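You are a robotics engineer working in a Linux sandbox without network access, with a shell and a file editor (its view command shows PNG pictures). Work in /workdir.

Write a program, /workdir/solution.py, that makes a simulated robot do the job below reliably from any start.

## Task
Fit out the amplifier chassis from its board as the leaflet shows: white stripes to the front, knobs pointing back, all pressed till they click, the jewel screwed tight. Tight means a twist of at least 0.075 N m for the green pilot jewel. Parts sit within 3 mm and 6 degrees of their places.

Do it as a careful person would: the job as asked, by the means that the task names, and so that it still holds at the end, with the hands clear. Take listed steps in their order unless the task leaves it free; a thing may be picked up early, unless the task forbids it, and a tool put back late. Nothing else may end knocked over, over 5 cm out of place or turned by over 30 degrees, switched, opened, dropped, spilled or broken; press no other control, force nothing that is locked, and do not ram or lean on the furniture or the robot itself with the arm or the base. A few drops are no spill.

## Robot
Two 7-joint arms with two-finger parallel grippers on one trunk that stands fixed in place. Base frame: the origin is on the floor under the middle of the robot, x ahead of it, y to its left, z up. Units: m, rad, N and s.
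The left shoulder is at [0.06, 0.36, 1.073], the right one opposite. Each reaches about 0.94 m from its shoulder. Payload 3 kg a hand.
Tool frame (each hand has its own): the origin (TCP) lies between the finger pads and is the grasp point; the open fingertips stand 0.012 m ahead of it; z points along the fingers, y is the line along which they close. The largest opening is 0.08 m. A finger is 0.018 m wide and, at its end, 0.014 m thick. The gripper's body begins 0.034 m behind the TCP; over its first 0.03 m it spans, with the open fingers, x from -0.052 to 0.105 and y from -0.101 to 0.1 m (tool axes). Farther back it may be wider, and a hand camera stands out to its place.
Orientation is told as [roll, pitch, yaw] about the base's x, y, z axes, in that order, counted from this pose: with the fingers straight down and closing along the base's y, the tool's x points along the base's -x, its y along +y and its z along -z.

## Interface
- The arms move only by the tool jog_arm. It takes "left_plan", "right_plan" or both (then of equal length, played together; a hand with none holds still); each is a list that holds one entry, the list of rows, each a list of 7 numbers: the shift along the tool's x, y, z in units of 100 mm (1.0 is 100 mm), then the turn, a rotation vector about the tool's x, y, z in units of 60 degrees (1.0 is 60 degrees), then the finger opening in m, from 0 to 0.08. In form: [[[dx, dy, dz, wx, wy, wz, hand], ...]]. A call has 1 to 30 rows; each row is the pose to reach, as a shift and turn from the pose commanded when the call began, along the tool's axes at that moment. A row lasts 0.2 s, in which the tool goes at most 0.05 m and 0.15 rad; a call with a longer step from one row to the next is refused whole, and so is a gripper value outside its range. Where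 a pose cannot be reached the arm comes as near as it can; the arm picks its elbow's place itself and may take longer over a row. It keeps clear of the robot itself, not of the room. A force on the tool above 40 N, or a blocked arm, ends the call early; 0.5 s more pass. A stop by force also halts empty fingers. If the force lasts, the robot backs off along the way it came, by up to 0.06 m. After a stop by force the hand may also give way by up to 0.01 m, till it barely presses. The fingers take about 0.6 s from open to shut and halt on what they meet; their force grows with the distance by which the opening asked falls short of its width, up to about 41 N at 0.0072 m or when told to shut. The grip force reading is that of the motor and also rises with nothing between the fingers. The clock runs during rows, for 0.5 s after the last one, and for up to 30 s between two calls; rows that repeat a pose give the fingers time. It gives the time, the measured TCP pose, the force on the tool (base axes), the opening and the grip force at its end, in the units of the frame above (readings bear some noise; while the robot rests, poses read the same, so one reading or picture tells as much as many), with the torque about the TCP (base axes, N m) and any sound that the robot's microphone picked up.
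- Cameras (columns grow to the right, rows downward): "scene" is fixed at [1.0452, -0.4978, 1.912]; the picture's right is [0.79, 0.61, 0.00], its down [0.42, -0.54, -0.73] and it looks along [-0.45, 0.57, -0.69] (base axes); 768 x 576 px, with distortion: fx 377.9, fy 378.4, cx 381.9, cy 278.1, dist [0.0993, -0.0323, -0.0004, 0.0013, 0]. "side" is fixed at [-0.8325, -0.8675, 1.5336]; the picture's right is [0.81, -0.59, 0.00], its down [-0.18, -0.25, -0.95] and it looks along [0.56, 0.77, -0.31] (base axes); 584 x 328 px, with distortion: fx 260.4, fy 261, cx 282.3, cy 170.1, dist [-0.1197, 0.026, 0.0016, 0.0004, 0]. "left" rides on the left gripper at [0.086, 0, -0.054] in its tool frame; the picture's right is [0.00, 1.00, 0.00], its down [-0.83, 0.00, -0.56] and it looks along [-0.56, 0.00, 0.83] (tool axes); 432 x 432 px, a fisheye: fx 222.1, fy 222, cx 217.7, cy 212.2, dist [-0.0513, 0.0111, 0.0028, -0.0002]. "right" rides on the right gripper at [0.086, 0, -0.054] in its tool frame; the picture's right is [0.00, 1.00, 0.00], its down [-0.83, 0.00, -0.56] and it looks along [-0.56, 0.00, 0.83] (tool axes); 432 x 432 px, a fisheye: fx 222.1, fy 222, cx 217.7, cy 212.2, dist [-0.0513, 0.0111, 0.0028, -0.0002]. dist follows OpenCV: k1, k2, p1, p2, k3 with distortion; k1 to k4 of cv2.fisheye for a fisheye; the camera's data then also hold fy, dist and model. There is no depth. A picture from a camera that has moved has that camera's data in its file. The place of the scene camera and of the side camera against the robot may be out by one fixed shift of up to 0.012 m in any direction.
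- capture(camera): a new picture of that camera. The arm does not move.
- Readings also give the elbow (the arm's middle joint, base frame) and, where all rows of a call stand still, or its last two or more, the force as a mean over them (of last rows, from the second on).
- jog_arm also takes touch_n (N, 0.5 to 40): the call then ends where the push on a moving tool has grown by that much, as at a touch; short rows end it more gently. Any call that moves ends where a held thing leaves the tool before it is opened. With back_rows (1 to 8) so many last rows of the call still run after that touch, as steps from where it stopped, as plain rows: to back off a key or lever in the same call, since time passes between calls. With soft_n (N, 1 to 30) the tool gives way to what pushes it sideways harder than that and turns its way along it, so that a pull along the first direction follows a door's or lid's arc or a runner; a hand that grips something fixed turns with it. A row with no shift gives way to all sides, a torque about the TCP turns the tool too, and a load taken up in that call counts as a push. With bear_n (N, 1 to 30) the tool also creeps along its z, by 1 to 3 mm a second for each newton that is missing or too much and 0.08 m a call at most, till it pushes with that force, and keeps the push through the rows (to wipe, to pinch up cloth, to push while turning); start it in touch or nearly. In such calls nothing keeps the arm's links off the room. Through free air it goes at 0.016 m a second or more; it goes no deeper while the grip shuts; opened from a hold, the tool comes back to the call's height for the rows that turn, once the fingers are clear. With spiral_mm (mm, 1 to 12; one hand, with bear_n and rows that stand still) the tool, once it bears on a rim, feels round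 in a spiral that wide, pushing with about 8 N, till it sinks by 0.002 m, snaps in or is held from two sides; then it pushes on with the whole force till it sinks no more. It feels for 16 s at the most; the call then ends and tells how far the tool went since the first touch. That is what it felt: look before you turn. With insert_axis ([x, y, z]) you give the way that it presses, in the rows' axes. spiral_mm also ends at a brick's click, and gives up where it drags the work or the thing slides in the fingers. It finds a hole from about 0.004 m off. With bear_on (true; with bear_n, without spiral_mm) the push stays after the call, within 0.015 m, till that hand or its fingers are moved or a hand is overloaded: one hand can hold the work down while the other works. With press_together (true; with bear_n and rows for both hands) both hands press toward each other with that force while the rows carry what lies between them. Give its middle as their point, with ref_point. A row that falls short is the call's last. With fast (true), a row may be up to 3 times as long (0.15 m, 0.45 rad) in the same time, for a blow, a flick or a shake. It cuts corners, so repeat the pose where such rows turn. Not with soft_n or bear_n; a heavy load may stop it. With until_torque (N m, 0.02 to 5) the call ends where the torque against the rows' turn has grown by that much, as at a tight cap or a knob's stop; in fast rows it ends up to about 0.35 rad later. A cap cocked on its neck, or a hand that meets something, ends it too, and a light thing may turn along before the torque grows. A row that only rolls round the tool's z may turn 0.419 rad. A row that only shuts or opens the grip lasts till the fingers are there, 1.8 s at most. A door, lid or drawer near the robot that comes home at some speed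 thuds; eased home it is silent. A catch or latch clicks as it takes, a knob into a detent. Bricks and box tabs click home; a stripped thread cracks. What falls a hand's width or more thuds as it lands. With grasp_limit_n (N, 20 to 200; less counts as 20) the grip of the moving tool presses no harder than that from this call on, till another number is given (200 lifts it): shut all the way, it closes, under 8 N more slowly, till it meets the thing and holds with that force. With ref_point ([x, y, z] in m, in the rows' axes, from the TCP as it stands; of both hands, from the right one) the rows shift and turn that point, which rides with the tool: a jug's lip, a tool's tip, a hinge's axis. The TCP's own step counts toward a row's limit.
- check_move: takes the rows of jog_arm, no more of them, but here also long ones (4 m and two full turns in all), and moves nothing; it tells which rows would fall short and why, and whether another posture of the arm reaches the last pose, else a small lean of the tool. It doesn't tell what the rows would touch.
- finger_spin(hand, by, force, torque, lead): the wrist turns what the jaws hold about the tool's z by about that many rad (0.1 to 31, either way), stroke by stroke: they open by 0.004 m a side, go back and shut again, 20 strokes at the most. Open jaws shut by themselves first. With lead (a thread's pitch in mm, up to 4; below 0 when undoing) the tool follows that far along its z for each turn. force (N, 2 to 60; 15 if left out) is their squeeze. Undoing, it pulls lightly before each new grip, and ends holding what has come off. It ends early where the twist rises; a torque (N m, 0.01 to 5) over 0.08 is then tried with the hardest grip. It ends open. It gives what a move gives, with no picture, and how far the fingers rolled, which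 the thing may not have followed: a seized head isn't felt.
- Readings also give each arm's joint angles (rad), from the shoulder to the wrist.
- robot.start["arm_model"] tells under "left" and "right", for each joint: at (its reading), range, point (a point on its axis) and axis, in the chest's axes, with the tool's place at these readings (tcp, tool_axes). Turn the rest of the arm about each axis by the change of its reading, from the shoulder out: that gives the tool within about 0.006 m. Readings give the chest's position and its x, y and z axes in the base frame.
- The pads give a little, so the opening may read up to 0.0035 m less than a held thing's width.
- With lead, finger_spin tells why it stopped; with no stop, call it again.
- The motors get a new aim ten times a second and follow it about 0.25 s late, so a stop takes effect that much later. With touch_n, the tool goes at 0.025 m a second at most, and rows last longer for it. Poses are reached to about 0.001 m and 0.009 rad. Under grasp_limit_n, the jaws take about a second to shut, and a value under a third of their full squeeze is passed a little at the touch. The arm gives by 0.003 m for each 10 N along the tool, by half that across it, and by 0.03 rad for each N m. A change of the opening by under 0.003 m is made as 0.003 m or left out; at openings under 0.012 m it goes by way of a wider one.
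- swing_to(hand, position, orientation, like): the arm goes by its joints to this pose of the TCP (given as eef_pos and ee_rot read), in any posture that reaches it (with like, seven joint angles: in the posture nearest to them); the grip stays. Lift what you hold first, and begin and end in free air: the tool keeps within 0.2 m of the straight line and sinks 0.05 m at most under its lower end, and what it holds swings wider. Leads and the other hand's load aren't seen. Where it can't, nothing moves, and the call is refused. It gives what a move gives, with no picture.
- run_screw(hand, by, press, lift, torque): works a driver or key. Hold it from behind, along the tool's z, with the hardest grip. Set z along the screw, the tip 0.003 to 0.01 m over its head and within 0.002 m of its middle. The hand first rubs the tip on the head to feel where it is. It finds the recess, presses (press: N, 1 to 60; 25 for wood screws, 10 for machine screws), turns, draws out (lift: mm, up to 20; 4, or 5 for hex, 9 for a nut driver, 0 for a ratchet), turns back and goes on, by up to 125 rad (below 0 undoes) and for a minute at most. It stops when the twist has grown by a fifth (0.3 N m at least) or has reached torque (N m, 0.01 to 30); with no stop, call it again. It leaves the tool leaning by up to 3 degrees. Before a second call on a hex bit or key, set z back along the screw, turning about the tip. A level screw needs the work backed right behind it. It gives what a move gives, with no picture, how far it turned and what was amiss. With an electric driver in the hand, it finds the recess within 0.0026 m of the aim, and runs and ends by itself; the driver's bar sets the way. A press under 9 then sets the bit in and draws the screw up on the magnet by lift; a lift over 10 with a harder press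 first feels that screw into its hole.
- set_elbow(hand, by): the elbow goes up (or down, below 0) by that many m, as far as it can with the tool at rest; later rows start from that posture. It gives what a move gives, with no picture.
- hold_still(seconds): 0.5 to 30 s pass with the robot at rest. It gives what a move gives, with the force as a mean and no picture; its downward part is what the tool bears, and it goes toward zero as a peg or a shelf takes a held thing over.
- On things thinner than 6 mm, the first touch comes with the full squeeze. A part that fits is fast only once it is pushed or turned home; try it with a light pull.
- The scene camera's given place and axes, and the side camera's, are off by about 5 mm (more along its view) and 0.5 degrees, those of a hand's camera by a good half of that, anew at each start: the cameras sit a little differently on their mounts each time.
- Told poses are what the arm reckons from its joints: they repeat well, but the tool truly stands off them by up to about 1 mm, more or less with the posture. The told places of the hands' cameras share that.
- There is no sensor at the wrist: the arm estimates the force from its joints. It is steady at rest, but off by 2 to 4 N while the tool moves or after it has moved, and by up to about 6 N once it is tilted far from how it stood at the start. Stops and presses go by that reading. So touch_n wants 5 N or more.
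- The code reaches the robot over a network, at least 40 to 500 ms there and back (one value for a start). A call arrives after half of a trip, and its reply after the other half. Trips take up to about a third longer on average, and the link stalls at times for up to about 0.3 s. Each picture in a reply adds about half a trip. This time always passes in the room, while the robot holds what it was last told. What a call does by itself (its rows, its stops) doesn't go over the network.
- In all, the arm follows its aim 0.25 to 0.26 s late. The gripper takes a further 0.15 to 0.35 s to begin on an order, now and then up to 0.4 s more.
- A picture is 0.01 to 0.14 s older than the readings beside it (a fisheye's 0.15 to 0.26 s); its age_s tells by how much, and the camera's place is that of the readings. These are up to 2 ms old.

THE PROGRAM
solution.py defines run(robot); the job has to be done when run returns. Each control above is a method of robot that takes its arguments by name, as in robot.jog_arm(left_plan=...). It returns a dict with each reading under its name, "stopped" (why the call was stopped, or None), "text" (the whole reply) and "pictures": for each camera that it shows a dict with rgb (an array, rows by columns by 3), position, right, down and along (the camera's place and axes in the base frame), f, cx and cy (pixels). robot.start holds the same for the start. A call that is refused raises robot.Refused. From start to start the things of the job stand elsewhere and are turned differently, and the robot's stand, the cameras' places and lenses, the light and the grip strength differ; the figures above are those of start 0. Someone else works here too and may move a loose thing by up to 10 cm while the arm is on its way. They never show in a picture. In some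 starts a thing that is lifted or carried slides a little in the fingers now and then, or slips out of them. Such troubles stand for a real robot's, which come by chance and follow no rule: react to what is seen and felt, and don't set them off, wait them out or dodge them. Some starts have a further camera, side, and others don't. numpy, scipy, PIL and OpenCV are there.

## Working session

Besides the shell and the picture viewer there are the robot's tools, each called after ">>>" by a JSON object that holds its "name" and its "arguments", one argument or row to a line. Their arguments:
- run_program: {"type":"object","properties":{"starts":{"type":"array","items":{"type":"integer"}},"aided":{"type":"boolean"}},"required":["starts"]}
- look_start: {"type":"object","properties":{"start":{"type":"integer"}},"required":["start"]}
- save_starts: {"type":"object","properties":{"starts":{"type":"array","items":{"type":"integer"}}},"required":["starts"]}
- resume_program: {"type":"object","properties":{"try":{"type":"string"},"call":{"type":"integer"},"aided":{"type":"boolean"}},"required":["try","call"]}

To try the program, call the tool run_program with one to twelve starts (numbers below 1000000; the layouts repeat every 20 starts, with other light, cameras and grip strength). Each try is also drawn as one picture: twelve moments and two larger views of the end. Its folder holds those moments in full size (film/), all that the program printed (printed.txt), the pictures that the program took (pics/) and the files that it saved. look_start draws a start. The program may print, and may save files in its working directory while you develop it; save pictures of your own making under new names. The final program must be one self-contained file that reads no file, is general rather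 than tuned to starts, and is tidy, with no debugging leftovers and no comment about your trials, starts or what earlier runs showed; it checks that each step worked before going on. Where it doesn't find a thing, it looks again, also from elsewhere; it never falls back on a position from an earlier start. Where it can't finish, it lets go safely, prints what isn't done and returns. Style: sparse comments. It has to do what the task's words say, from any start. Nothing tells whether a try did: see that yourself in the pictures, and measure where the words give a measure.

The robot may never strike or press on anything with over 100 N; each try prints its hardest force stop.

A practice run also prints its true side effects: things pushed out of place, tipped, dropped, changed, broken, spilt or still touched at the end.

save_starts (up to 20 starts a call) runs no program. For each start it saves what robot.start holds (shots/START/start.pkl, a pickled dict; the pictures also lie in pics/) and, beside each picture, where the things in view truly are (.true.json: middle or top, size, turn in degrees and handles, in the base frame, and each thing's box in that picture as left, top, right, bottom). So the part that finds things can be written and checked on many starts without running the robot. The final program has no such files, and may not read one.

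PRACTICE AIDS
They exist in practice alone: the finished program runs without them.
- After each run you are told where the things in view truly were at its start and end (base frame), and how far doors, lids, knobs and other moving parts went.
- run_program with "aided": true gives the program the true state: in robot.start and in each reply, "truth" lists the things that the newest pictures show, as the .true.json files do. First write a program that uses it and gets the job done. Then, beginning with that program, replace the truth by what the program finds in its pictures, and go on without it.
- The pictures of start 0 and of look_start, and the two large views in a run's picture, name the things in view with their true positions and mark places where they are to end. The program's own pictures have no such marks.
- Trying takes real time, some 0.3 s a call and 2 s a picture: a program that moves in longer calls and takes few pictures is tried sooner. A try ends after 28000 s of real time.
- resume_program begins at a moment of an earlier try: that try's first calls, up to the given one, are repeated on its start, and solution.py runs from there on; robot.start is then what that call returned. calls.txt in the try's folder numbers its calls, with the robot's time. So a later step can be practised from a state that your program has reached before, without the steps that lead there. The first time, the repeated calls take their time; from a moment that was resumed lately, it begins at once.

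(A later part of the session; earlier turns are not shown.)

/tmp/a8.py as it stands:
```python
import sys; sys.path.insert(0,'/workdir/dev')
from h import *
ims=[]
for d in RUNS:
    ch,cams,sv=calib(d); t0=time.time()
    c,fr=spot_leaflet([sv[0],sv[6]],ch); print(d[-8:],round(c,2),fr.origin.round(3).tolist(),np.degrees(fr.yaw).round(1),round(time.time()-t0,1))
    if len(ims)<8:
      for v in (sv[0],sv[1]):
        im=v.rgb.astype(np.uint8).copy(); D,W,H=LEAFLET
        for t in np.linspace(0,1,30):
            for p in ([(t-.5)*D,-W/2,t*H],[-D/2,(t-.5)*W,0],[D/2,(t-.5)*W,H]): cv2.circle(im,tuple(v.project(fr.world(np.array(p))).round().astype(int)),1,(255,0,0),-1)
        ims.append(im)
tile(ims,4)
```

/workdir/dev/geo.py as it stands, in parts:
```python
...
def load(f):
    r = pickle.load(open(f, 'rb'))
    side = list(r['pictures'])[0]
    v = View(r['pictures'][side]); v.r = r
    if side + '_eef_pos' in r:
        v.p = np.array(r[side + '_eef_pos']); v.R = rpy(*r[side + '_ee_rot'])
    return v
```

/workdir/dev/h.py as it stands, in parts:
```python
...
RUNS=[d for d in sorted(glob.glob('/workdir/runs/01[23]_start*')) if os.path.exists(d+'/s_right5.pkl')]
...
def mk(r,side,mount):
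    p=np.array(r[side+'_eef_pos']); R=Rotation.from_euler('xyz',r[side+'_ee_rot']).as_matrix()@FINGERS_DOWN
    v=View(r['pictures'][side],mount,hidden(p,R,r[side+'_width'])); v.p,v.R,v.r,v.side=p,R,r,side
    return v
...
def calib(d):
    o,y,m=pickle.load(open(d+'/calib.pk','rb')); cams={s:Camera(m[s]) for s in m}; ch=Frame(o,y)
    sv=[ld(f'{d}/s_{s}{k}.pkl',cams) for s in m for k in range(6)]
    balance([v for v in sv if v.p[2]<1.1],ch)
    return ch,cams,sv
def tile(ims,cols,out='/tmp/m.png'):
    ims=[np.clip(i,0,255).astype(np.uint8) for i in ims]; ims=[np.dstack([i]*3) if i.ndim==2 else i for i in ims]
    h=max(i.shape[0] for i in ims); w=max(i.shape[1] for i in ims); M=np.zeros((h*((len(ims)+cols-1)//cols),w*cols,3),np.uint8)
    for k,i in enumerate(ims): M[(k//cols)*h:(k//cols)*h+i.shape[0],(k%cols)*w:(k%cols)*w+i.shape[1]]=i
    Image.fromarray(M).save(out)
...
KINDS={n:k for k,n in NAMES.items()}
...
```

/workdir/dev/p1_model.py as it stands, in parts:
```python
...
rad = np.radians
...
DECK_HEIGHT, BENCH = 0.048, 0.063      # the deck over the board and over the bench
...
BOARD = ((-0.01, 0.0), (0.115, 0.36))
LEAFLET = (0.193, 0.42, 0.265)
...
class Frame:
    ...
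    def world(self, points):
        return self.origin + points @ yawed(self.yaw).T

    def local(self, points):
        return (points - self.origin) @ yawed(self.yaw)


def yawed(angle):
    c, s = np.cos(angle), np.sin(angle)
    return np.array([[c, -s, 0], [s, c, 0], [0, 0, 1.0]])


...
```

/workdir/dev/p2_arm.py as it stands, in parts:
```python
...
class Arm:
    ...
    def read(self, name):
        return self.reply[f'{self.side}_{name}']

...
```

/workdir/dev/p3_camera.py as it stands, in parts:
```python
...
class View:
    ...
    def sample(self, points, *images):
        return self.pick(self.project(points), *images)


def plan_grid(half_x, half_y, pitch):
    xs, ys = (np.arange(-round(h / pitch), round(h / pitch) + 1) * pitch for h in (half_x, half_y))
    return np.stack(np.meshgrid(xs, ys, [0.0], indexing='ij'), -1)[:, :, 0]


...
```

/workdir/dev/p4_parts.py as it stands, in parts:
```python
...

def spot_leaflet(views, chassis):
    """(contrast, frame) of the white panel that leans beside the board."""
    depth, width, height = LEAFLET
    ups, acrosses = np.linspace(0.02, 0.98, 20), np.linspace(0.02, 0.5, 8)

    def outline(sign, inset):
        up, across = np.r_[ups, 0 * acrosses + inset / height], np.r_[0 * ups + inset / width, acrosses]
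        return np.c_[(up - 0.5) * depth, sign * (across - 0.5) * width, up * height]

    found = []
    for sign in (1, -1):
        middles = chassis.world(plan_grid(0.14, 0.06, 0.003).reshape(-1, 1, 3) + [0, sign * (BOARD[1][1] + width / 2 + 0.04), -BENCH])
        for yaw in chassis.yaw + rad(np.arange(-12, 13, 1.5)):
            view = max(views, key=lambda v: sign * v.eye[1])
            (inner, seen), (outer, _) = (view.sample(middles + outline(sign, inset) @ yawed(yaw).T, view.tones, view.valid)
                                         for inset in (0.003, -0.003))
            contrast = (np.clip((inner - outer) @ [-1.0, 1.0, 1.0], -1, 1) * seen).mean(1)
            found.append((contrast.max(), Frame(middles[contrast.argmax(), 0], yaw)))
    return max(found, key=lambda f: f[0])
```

View /tmp/m.png

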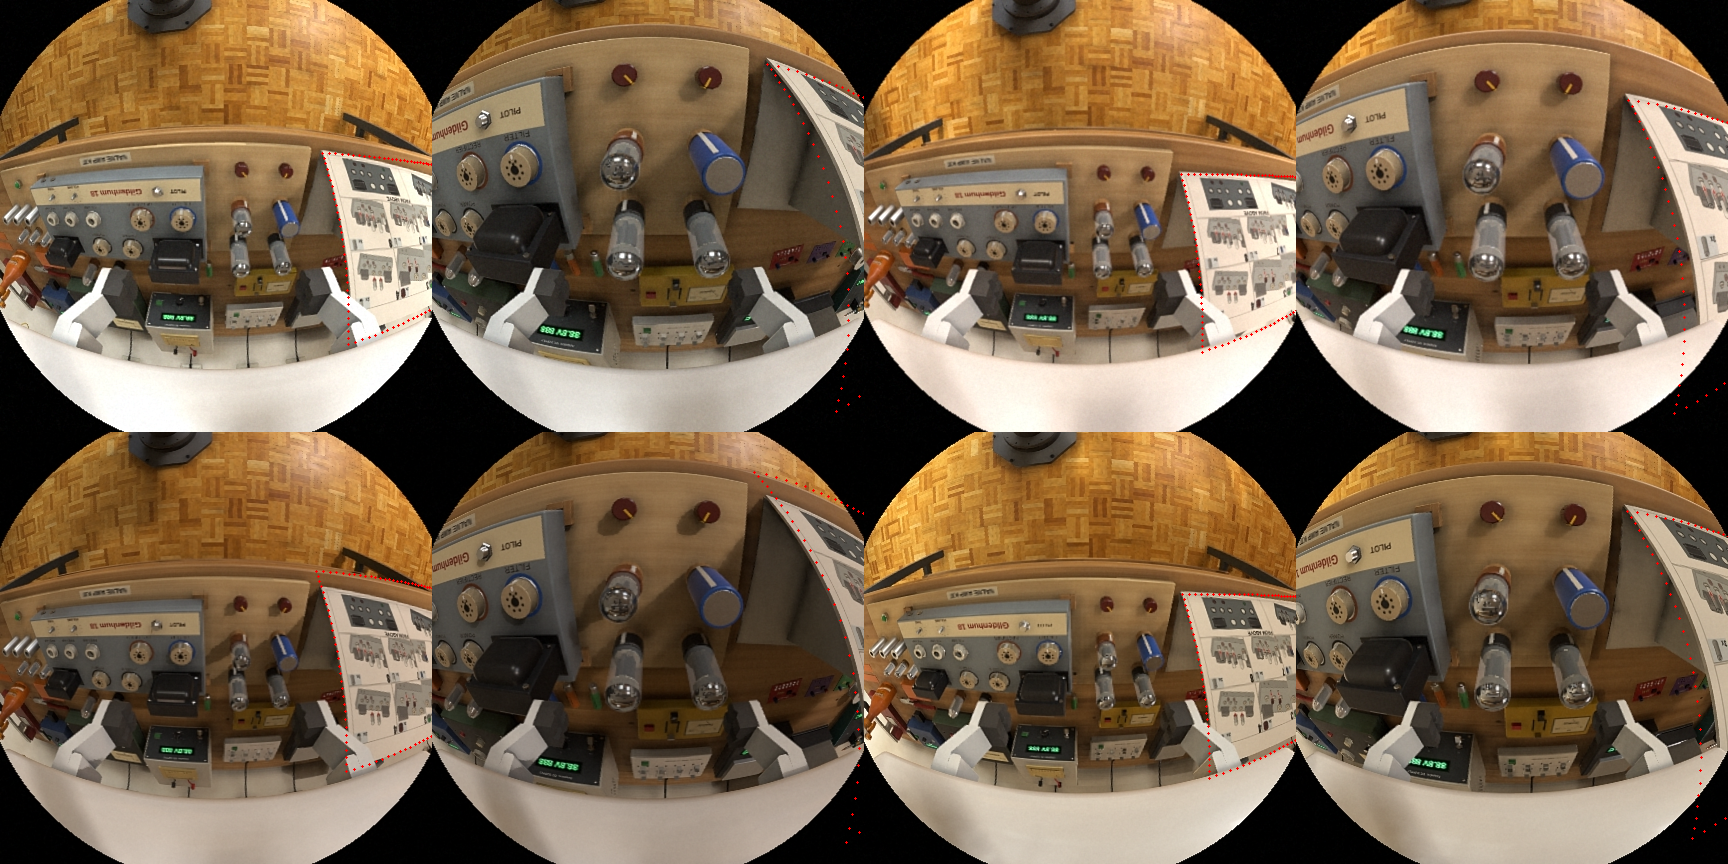

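```bash
cd /workdir/dev; cat > /tmp/a9.py <<'E'
import sys; sys.path.insert(0,'/workdir/dev')
from h import *
from scipy.optimize import differential_evolution as de
for d in RUNS[:6]:
    ch,cams,sv=calib(d)
    def f(x):
        x0,y0,yaw,run,z0=x; u=np.linspace(0.02,0.9,30); a=np.linspace(0.01,0.2,12)
        def o(i): return np.r_[np.c_[u*run,0*u+i,z0+u*0.26],np.c_[0*a+i*run/0.3,a,0*a+z0+i*0.87]]@yawed(yaw).T+[x0,y0,0.88]
        s=0
        for v in sv[:4]:
            (i,w),(ou,_)=(v.sample(o(k),v.tones,v.valid) for k in (0.002,-0.002)); s+=(np.clip((i-ou)@[-1,1,1.],-1,1)*w).mean()
        return -s
    r=de(f,[(0.62,0.70),(0.41,0.46),(-0.1,0.1),(0.08,0.22),(-0.002,0.015)],seed=1,popsize=14,maxiter=60,polish=False)
    print(d[-8:],r.x.round(4).tolist(),r.fun)
E
python /tmp/a9.py
```

```text
2_start1 [0.6435, 0.4352, -0.0405, 0.1553, 0.0019] -1.5077749949303412
2_start2 [0.6788, 0.4345, 0.0363, 0.1499, 0.0021] -1.8972939734895977
2_start3 [0.6466, 0.4342, -0.0386, 0.1478, 0.0049] -1.695562520502357
2_start4 [0.6544, 0.4267, 0.0469, 0.1501, 0.0009] -1.8023702328140472
_start10 [0.6887, 0.4329, -0.0035, 0.1481, 0.0018] -1.653026399856788
_start11 [0.6404, 0.4382, 0.0056, 0.1534, 0.0043] -1.421745545531892
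```

```bash
cd /workdir/dev; sed -i 's/^LEAFLET = .*/LEAFLET = (0.15, 0.42, 0.263)/' p1_model.py; python - <<'E'
s=open('p4_parts.py').read()
a=s.index('def spot_leaflet')
s=s[:a]+'''def spot_leaflet(views, chassis):
    """(contrast, frame) of the white panel that leans beside the board."""
    depth, width, height = LEAFLET
    ups, acrosses = np.linspace(0.02, 0.9, 16), np.linspace(0.01, 0.3, 12)

    def outline(sign, inset):
        up, across = np.r_[ups, 0 * acrosses + inset / height], np.r_[0 * ups + inset / width, acrosses]
        return np.c_[(up - 0.5) * depth, sign * (across - 0.5) * width, up * height]

    def contrast(view, middles, sign, yaw):
        (inner, seen), (outer, _) = (view.sample(middles + outline(sign, inset) @ yawed(yaw).T, view.tones, view.valid)
                                     for inset in (0.004, -0.004))
        return (np.clip((inner - outer) @ [-1.0, 1.0, 1.0], -1, 1) * seen).mean(1)

    found = []
    for sign in (1, -1):
        middles = chassis.world(plan_grid(0.14, 0.06, 0.003).reshape(-1, 1, 3) + [0, sign * (BOARD[1][1] + width / 2 + 0.04), -BENCH])
        near = [v for v in views if sign * chassis.local(v.eye)[1] > 0.1]
        for yaw in chassis.yaw + rad(np.arange(-12, 13, 1.5)):
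            scores = sum(contrast(view, middles, sign, yaw) for view in near) / len(near)
            found.append((scores.max(), Frame(middles[scores.argmax(), 0], yaw)))
    return max(found, key=lambda f: f[0])
'''
open('p4_parts.py','w').write(s)
E
python /tmp/a8.py
```

```text
2_start1 0.93 [0.733, 0.64, 0.88] -4.7 0.7
2_start2 0.89 [0.748, 0.648, 0.88] 1.6 0.6
2_start3 0.93 [0.734, 0.642, 0.88] -3.2 0.6
2_start4 0.89 [0.724, 0.641, 0.88] 1.6 0.6
_start10 0.88 [0.765, 0.644, 0.88] -0.2 0.7
_start11 0.93 [0.716, 0.649, 0.88] -0.2 0.7
_start12 0.89 [0.732, 0.642, 0.88] 2.8 0.7
_start13 0.93 [0.72, 0.647, 0.88] -0.0 0.7
_start15 0.89 [0.721, 0.638, 0.88] 0.1 0.6
_start16 0.93 [0.721, 0.639, 0.88] 0.1 0.7
3_start5 0.93 [0.722, 0.643, 0.88] -1.4 0.7
3_start6 0.88 [0.731, 0.639, 0.88] 1.5 0.7
3_start7 0.89 [0.737, 0.641, 0.88] 0.1 0.7
3_start8 0.93 [0.714, 0.648, 0.88] -0.1 0.7
3_start9 0.82 [0.759, 0.636, 0.88] -0.2 0.6
```

View /tmp/m.png

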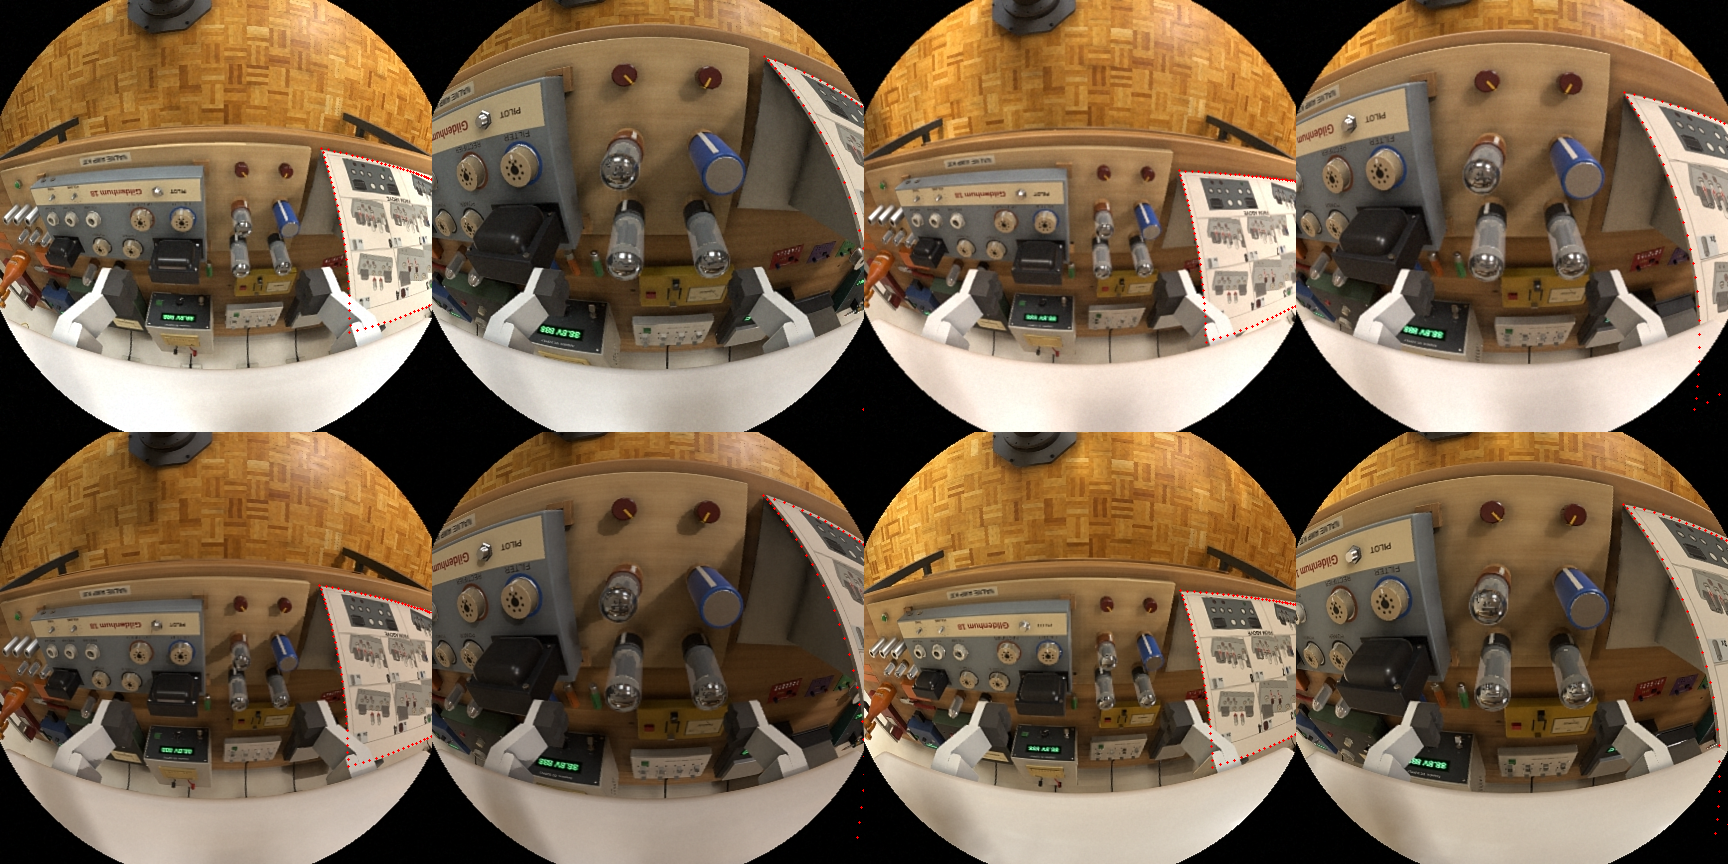

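```bash
cd /workdir/runs; for d in 012_start3 013_start5 013_start6; do echo == $d; grep -B9 -A2 "LOST" $d/log.txt 2>/dev/null| cut -c1-260 || true; grep -B9 -A2 "LOST" $d/printed.txt | cut -c1-260 | head -14; done; grep -n "left the tool" 012_start3/*.txt | cut -c1-250 | head -3; grep -B4 -A1 "v011\|#11:" 013_start11/log.txt | cut -c1-200;  grep -B4 -A3 "#46:" 013_start15/log.txt | cut -c1-200
```

```text
== 012_start3
== 013_start5
  route 0.0194 0.08 [0.7474 0.0256 1.0369] [ 0.75  -0.227  0.992]
    true hover shield #53: off [0. 0. 0.] yaw -90.0 tilt 0 
  grip: t=395.6 p=[0.75, -0.2269, 0.9469] F=[-0.3, -2.3, -0.9] w=0.0281
  lift: t=396.8 p=[0.7511, -0.2263, 0.9589] F=[-1.1, -0.3, -0.4] w=0.0281
    true lifted shield #54: off [-0.1  0.3  0.1] yaw -90.0 tilt 0 
  OFFSET [-0.5  2.   0. ] 2.1
  TRAVEL !!!! False 0.014929377735262261 [ 0.75  -0.227  1.069] [ 0.74650581 -0.02795898  1.069     ]
  travel: t=398.7 p=[0.7507, -0.2272, 1.0645] F=[-1.0, -0.1, -0.6] w=0.0 stopped in row 4 (right hand): the held thing left the tool; the commanded pose is now the measured one
    true over shield #55: off [  -0.7  -54.8 -117.5] yaw -90.0 tilt 0 !!!!
  LOST !!!!: t=401.3 p=[0.7507, -0.2271, 1.0644] F=[-1.1, -0.1, -0.5] w=0.0
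    true lost shield #56: off [  -0.7  -54.9 -117.4] yaw -90.0 tilt 0 !!!!
  lies !!!! [([0.747, 0.025, 0.976], -111.0, 0), ([0.712, -0.254, 0.909], -54.0, 90), ([0.75, -0.282, 0.926], -90.0, 0)]
  TRAVEL !!!! False 0.014929377735262261 [ 0.75  -0.227  1.069] [ 0.74650581 -0.02795898  1.069     ]
    true over shield #55: off [  -0.7  -54.8 -117.5] yaw -90.0 tilt 0 !!!!
  LOST !!!!: t=401.3 p=[0.7507, -0.2271, 1.0644] F=[-1.1, -0.1, -0.5] w=0.0
    true lost shield #56: off [  -0.7  -54.9 -117.4] yaw -90.0 tilt 0 !!!!
  lies !!!! [([0.747, 0.025, 0.976], -111.0, 0), ([0.712, -0.254, 0.909], -54.0, 90), ([0.75, -0.282, 0.926], -90.0, 0)]
== 013_start6
    true done power valve #20: off [-0.  0.  0.] yaw -89.0 tilt 0 
power valve left [0.825 0.365 0.909] -> [0.826 0.29  0.909] room 12.2 [70. 65.  0.]
    true hover power valve #21: off [2. 0. 0.] yaw -110.0 tilt 0 
  grip: t=291.0 p=[0.8272, 0.365, 0.9793] F=[-1.1, -0.4, -1.4] w=0.0317
  lift: t=293.1 p=[0.8274, 0.365, 1.0046] F=[0.8, 0.3, -1.7] w=0.0317
    true lifted power valve #22: off [-0.4  0.  -0.6] yaw -110.0 tilt 0 
  TRAVEL !!!! False 0.025536723783736837 [0.827 0.365 1.004] [0.826 0.29  0.998]
  travel: t=295.6 p=[0.826, 0.2899, 0.9979] F=[-0.5, 0.0, -0.2] w=0.0 stopped in row 6 (left hand): the held thing left the tool; the commanded pose is now the measured one
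    true over power valve #23: off [  0.   83.1 -68.9] yaw 175.0 tilt 92 !!!!
  LOST !!!!: t=298.9 p=[0.826, 0.29, 0.9979] F=[-0.5, 0.2, -0.2] w=0.0
    true lost power valve #24: off [  1.   83.  -68.9] yaw 175.0 tilt 92 !!!!
  lies !!!! [([0.817, 0.09, 0.995], -89.0, 0), ([0.827, 0.373, 0.924], 175.0, 92)]
  TRAVEL !!!! False 0.025536723783736837 [0.827 0.365 1.004] [0.826 0.29  0.998]
    true over power valve #23: off [  0.   83.1 -68.9] yaw 175.0 tilt 92 !!!!
  LOST !!!!: t=298.9 p=[0.826, 0.29, 0.9979] F=[-0.5, 0.2, -0.2] w=0.0
    true lost power valve #24: off [  1.   83.  -68.9] yaw 175.0 tilt 92 !!!!
  lies !!!! [([0.817, 0.09, 0.995], -89.0, 0), ([0.827, 0.373, 0.924], 175.0, 92)]
012_start3/printed.txt:67:  travel: t=209.4 p=[0.8272, 0.2891, 1.1056] F=[1.1, -0.9, -1.5] w=0.0 stopped in row 4 (left hand): the held thing left the tool; the commanded pose is now the measured one
  grip: t=174.9 p=[0.6797, 0.2905, 0.9117] F=[-0.3, 0.3, 1.5] w=0.0209
  lift: t=176.2 p=[0.68, 0.2903, 0.9239] F=[-0.1, -0.1, -1.3] w=0.0209
    true lifted knob #10: off [ 2.  -1.3 -0.4] yaw -50.0 tilt 0 
  OFFSET [-0. -0.  0.] 0.0
    true over knob #11: off [ 0.9 -2.3 -0.2] yaw -90.0 tilt 5 !!!!
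  touch 13.4: t=183.1 p=[0.6971, -0.0004, 0.9749] F=[-1.1, 0.3, 2.2] w=0.0206 stopped in row 4 (left hand): the force on the tool changed by as much as was asked; the commanded pose now li
  route 0.028 0.08 [ 0.748  -0.0311  1.0288] [ 0.825 -0.282  0.985]
    true hover preamp valve #45: off [ 0. -1.  0.] yaw -90.0 tilt 0 
  grip: t=413.3 p=[0.8245, -0.2826, 0.9373] F=[-0.7, -2.0, 1.9] w=0.0211
  lift: t=414.9 p=[0.8241, -0.2824, 0.957] F=[0.3, -0.8, -0.5] w=0.0196
    true lifted preamp valve #46: off [ -0.1   0.4 -11. ] yaw -90.0 tilt 1 !!!!
  OFFSET [-0.5 -0.5  0. ] 0.7
    true over preamp valve #47: off [  0.    1.1 -10.6] yaw -49.0 tilt 2 !!!!
  touch 10.7: t=422.1 p=[0.7473, -0.0859, 0.9987] F=[5.6, -0.5, 2.5] w=0.0196 heard: snap stopped in row 3 (right hand): the force on the tool changed by as much as was asked; the commanded pose now l
```

```bash
cd /workdir/dev; cat > /tmp/b1.py <<'E'
import sys; sys.path.insert(0,'/workdir/dev')
from h import *
ims=[]
for d,ns in (('012_start3',(25,26,27,28)),('013_start6',(22,23,24,25)),('013_start5',(54,55,56,57))):
    for n in ns:
        r=pickle.load(open(f'/workdir/runs/{d}/v{n:03d}.pkl','rb')); s=list(r['pictures'])[0]
        im=r['pictures'][s]['rgb'].copy(); cv2.putText(im,f"{d} {n} {r['tag']}",(100,420),0,0.5,(255,0,0)); ims.append(im)
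        print(d,n,r['tag'],r[s+'_eef_pos'],[(t['centre'],t.get('yaw'),t.get('tilt'),t['size']) for t in r['truth'] if t['name'] in KINDS and t.get('tilt',0)>10])
tile(ims,4)
E
python /tmp/b1.py
```

```text
012_start3 25 hover [0.8274, 0.2892, 1.0324] []
012_start3 26 lifted [0.8269, 0.2893, 1.0041] []
012_start3 27 over [0.8272, 0.2891, 1.1056] [([0.894, 0.31, 0.905], -53.0, 104, [0.033, 0.032, 0.1])]
012_start3 28 done [0.8231, 0.1112, 1.1006] [([0.894, 0.31, 0.905], -53.0, 104, [0.033, 0.032, 0.1])]
013_start6 22 lifted [0.8274, 0.365, 1.0046] []
013_start6 23 over [0.826, 0.2899, 0.9979] [([0.826, 0.373, 0.925], 175.0, 92, [0.033, 0.032, 0.1])]
013_start6 24 lost [0.826, 0.29, 0.9979] [([0.827, 0.373, 0.924], 175.0, 92, [0.033, 0.032, 0.1])]
013_start6 25 hover [0.7501, 0.2903, 1.0123] [([0.827, 0.373, 0.924], 175.0, 92, [0.033, 0.032, 0.1])]
013_start5 54 lifted [0.7511, -0.2263, 0.9589] []
013_start5 55 over [0.7507, -0.2272, 1.0645] [([0.712, -0.254, 0.909], -54.0, 90, [0.028, 0.028, 0.062])]
013_start5 56 lost [0.7507, -0.2271, 1.0644] [([0.712, -0.254, 0.909], -54.0, 90, [0.028, 0.028, 0.062])]
013_start5 57 hover [0.7504, -0.2819, 0.992] [([0.712, -0.254, 0.909], -54.0, 90, [0.028, 0.028, 0.062])]
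```

View /tmp/m.png

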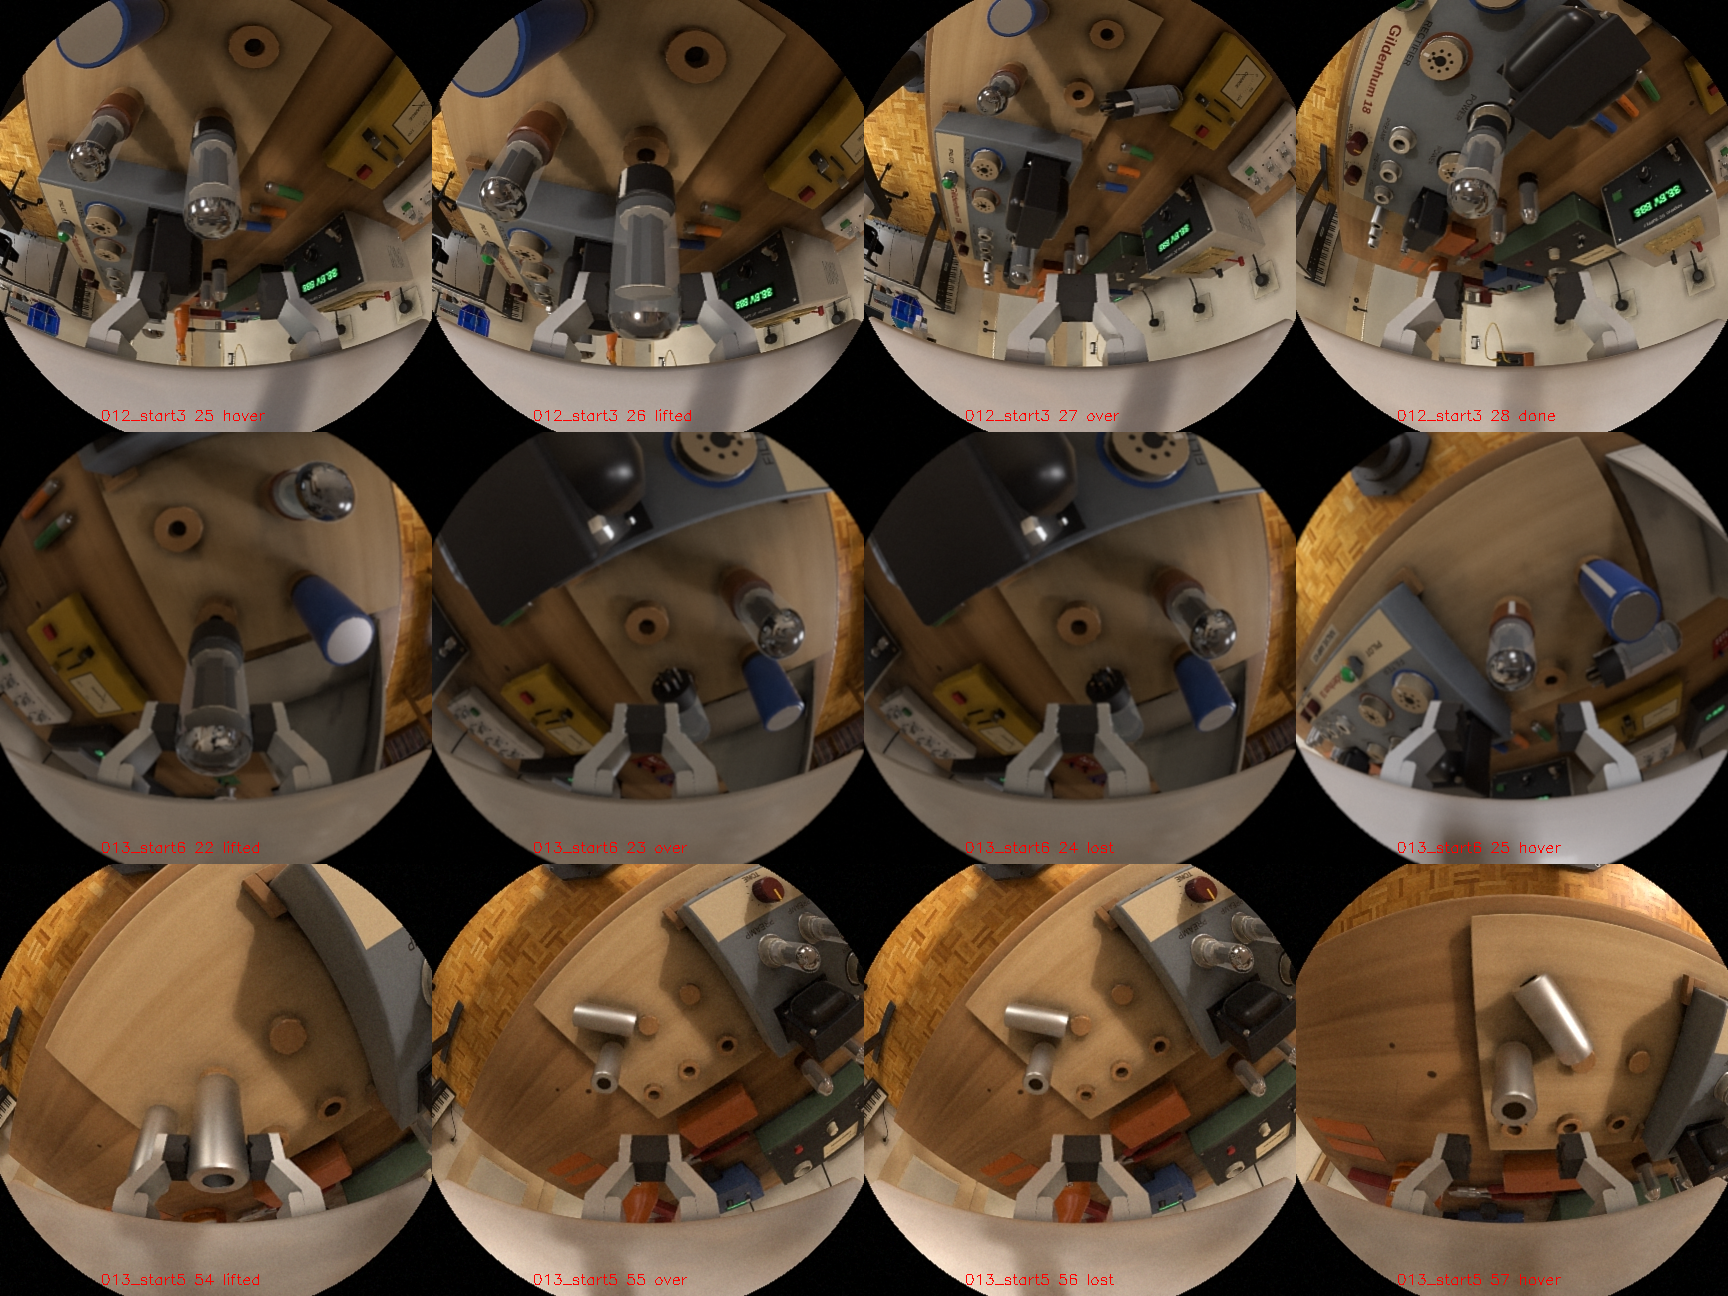

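```bash
cd /workdir/runs; grep -h -B7 -A4 "HARD" 013*/log.txt | cut -c1-215 | sed 's/the commanded pose.*//; s/stopped in row/row/; s/the force on the tool changed by as much as was asked/touch/' | head -70; echo; grep -h "room" 013_start7/log.txt; grep -h -A12 "^jewel left" 013_start7/log.txt | cut -c1-330
```

```text
    true lifted shield #51: off [ 0.6 -0.1 -0.3] yaw -90.0 tilt 0 
  OFFSET [ 1.3 -0.4  0. ] 1.4
    true over shield #52: off [ 0.4 -0.6  0.6] yaw -110.0 tilt 0 
  touch 10.1: t=482.6 p=[0.749, 0.0246, 1.0071] F=[0.6, -0.7, 2.1] w=0.0284 row 4 (right hand): touch; 
  straight [ 1.9 -0.4 10.1]: t=484.9 p=[0.7489, 0.0246, 1.0071] F=[0.7, -0.3, 1.5] w=0.0284 row 8 (right hand): touch; 
  spiral [-0.5  2.8  9.6]: t=502.1 p=[0.7465, 0.0278, 1.0066] F=[-2.6, -2.7, 9.7] w=0.0284 the right tool went since the first touch: [-0.0023, 0.0033, -0.0004]
  press [0.2 3.  9.4]: t=505.8 p=[0.7472, 0.028, 1.0064] F=[-1.5, -2.5, 3.7] w=0.0284 row 15 (right hand): touch; 
  HARD [-0.2  3.1  9.3]: t=508.6 p=[0.7468, 0.0281, 1.0063] F=[-7.8, -5.4, 31.1] w=0.0284
  NOSNAP !!!! shield
  open: t=510.9 p=[0.7476, 0.0281, 1.006] F=[-0.6, -1.0, 1.0] w=0.0423
    true done shield #53: off [ 1.  3. 11.] yaw -113.0 tilt 2 !!!!
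shield right [ 0.75  -0.227  0.895] -> [ 0.747 -0.03   0.945] room 13.1 [-40.  40.   0.]
--
  grip: t=194.4 p=[0.6816, 0.3643, 0.9113] F=[-0.8, 0.7, 0.7] w=0.0211
  lift: t=195.6 p=[0.6817, 0.3642, 0.9232] F=[0.1, 0.6, 0.0] w=0.0211
    true lifted knob #14: off [0.3 0.8 0.3] yaw -115.0 tilt 0 
  OFFSET [ 0.7 -0.2  0. ] 0.7
    true over knob #15: off [ 0.2 -0.2  0.1] yaw -90.0 tilt 0 
  touch 1.3: t=204.7 p=[0.6974, -0.0601, 0.9628] F=[-2.0, 1.1, 1.5] w=0.0211 row 6 (left hand): touch; 
  press [ 0.5 -0.2  1.2]: t=208.2 p=[0.6975, -0.0602, 0.9627] F=[-4.4, 4.4, 2.8] w=0.0211 row 14 (left hand): touch; 
  HARD [ 0.4 -0.2  0.8]: t=211.0 p=[0.6974, -0.0602, 0.9623] F=[-9.9, 9.0, 31.0] w=0.0211
  NOSNAP !!!! knob
  open: t=213.1 p=[0.6972, -0.0603, 0.9626] F=[-1.6, 1.7, 0.3] w=0.0363
    true done knob #16: off [-0.  0.  1.] yaw -90.0 tilt 0 
power valve left [0.825 0.29  0.909] -> [0.817 0.09  0.957] room 12.2 [-50. -65.  20.]
--
  grip: t=192.3 p=[0.6806, 0.29, 0.9116] F=[1.8, 0.0, 0.2] w=0.0208
  lift: t=193.8 p=[0.6806, 0.2898, 0.924] F=[0.9, -0.4, -1.5] w=0.0208
    true lifted knob #10: off [ 0.4  0.2 -0.5] yaw -50.0 tilt 0 
  OFFSET [-0. -0.  0.] 0.0
    true over knob #11: off [ 0.4 -1.  -0.5] yaw -91.0 tilt 0 
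  touch 1.8: t=202.4 p=[0.6974, 0.0001, 0.9633] F=[-0.4, 0.5, -0.1] w=0.0208 row 6 (left hand): touch; 
  press [0.8 0.3 1.6]: t=206.0 p=[0.6978, 0.0003, 0.9631] F=[-1.2, -0.4, 0.7] w=0.0208 row 14 (left hand): touch; 
  HARD [ 0.7 -0.2 -2. ]: t=209.0 p=[0.6977, -0.0002, 0.9595] F=[-4.7, 2.2, 28.4] w=0.021 heard: snap
  open: t=211.3 p=[0.6976, -0.0001, 0.9593] F=[-0.1, -1.0, 0.4] w=0.0358
    true done knob #12: off [1. 0. 0.] yaw -91.0 tilt 0 
knob left [0.68  0.365 0.895] -> [ 0.697 -0.06   0.945] room 5.1 [20. 45. 10.]
  route 0.0985 0.08 [0.697  0.     0.9746] [0.68  0.365 0.948]

jewel right [ 0.68  -0.225  0.895] -> [0.7   0.055 0.943] room 2.3 [20.  0.  5.]
jewel left [0.7   0.056 0.943] -> [0.697 0.16  0.948] room 3.0 [0. 0. 0.]
knob left [0.68  0.29  0.895] -> [0.697 0.    0.945] room 5.1 [-20. -60.  10.]
knob left [0.68  0.365 0.895] -> [ 0.697 -0.06   0.945] room 5.1 [20. 45. 10.]
power valve left [0.825 0.29  0.909] -> [0.817 0.09  0.957] room 12.2 [-50. -65.  20.]
power valve left [0.825 0.365 0.909] -> [0.826 0.29  0.909] room 12.2 [70. 65.  0.]
power valve left [0.826 0.289 0.909] -> [0.817 0.02  0.957] room 7.4 [-70. -45.  20.]
rectifier left [0.75  0.29  0.909] -> [0.747 0.125 0.957] room 11.9 [-30.  -0.   0.]
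filter can left [0.75  0.365 0.909] -> [0.747 0.195 0.957] room 7.8 [60. 35.  0.]
preamp valve right [ 0.825 -0.172  0.905] -> [0.747 0.025 0.956] room 12.3 [90. 40. 10.]
preamp valve right [ 0.825 -0.227  0.905] -> [ 0.747 -0.03   0.956] room 13.3 [-40.  40.   0.]
preamp valve right [ 0.825 -0.282  0.905] -> [ 0.747 -0.085  0.956] room 13.3 [ 0. 40.  0.]
shield right [ 0.75  -0.172  0.895] -> [0.747 0.025 0.945] room 15.1 [60. 40.  5.]
shield right [ 0.75  -0.227  0.895] -> [ 0.747 -0.03   0.945] room 13.1 [-40.  40.   0.]
shield right [ 0.75  -0.282  0.895] -> [ 0.747 -0.085  0.945] room 13.7 [ 0. 40.  0.]
jewel left [0.7   0.056 0.943] -> [0.697 0.16  0.948] room 3.0 [0. 0. 0.]
    true hover jewel #5: off [0. 0. 0.] yaw -110.0 tilt 0 
  grip: t=75.8 p=[0.7007, 0.0567, 0.9581] F=[1.1, -0.4, 0.8] w=0.0195
  lift: t=77.2 p=[0.7005, 0.0565, 0.9706] F=[1.1, 1.1, -1.8] w=0.0195
    true lifted jewel #6: off [-0.5  0.5 -0.6] yaw -110.0 tilt 0 
  OFFSET [-0.4  2.1  0. ] 2.1
    true over jewel #7: off [-0.1  0.8 -0.1] yaw -110.0 tilt 0 
  touch 5.1: t=81.8 p=[0.6971, 0.1625, 0.9681] F=[0.1, -0.8, 0.8] w=0.0195 stopped in row 4 (left hand): the force on the tool changed by as much as was asked; the commanded pose now li
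  bear [ 0.0008 -0.003   0.0013]: t=89.5 p=[0.6974, 0.1591, 0.9643] F=[2.6, 0.0, 1.5] w=0.0195 the left tool went since the first touch: [0.0001, -0.003, -0.0038] stopped in row 3 (left hand): it sank and bears again, or is held from two sides; the commanded pose is now th
  spin: t=155.4 p=[0.6979, 0.1598, 0.9648] F=[1.3, 0.2, 0.0] w=0.0318 fingers rolled: 7.941 strokes: 9
  spin: t=167.8 p=[0.6974, 0.1595, 0.9659] F=[2.0, -0.2, -0.9] w=0.0318 fingers rolled: 0.035 strokes: 2 stopped: the twist at the wrist rose to the torque asked for
  open: t=169.3 p=[0.6974, 0.1595, 0.9659] F=[2.0, -0.1, -1.0] w=0.0347
    true done jewel #8: off [1. 0. 0.] yaw 142.0 tilt 0 
```

```bash
cd /workdir/runs; ls 013_start7 | grep -v pkl; head -3 013_start7/calls.txt; grep -l "true hover knob.*!!!!" 013*/log.txt 012*/printed.txt; cat > /tmp/b2.py <<'E'
import sys; sys.path.insert(0,'/workdir/dev')
from h import *
for d in RUNS:
    prev=None
    for f in sorted(glob.glob(d+'/s_*.pkl'))+sorted(glob.glob(d+'/v0*.pkl'))[:16]:
        r=pickle.load(open(f,'rb'))
        ks=[t['centre'] for t in r['truth'] if 'knob' in t['name'] and t['centre'][2]<0.91 and abs(t['centre'][0]-0.68)>0.01]
        if ks and ks!=prev: print(f[-24:],r.get('tag'),r.get('kind'),r['time'],ks); prev=ks
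ch,cams,sv=calib(RUNS[2]); g=plan_grid(0.1,0.19,0.0004)
ims=[v.sample(ch.world(g),v.rgb)[0][::-1,::-1]*1.3 for v in (sv[4],sv[8])]; tile(ims,2)
E
python /tmp/b2.py
```

```text
calib.pk
calls.txt
film
film.png
log.txt
pics
printed.txt
solution.py
1 1.7 s jog_arm
2 3.5 s jog_arm
3 3.7 s capture
013_start11/log.txt
013_start16/log.txt
uns/013_start11/v013.pkl hover knob 199.8 [[0.701, 0.315, 0.904]]
```

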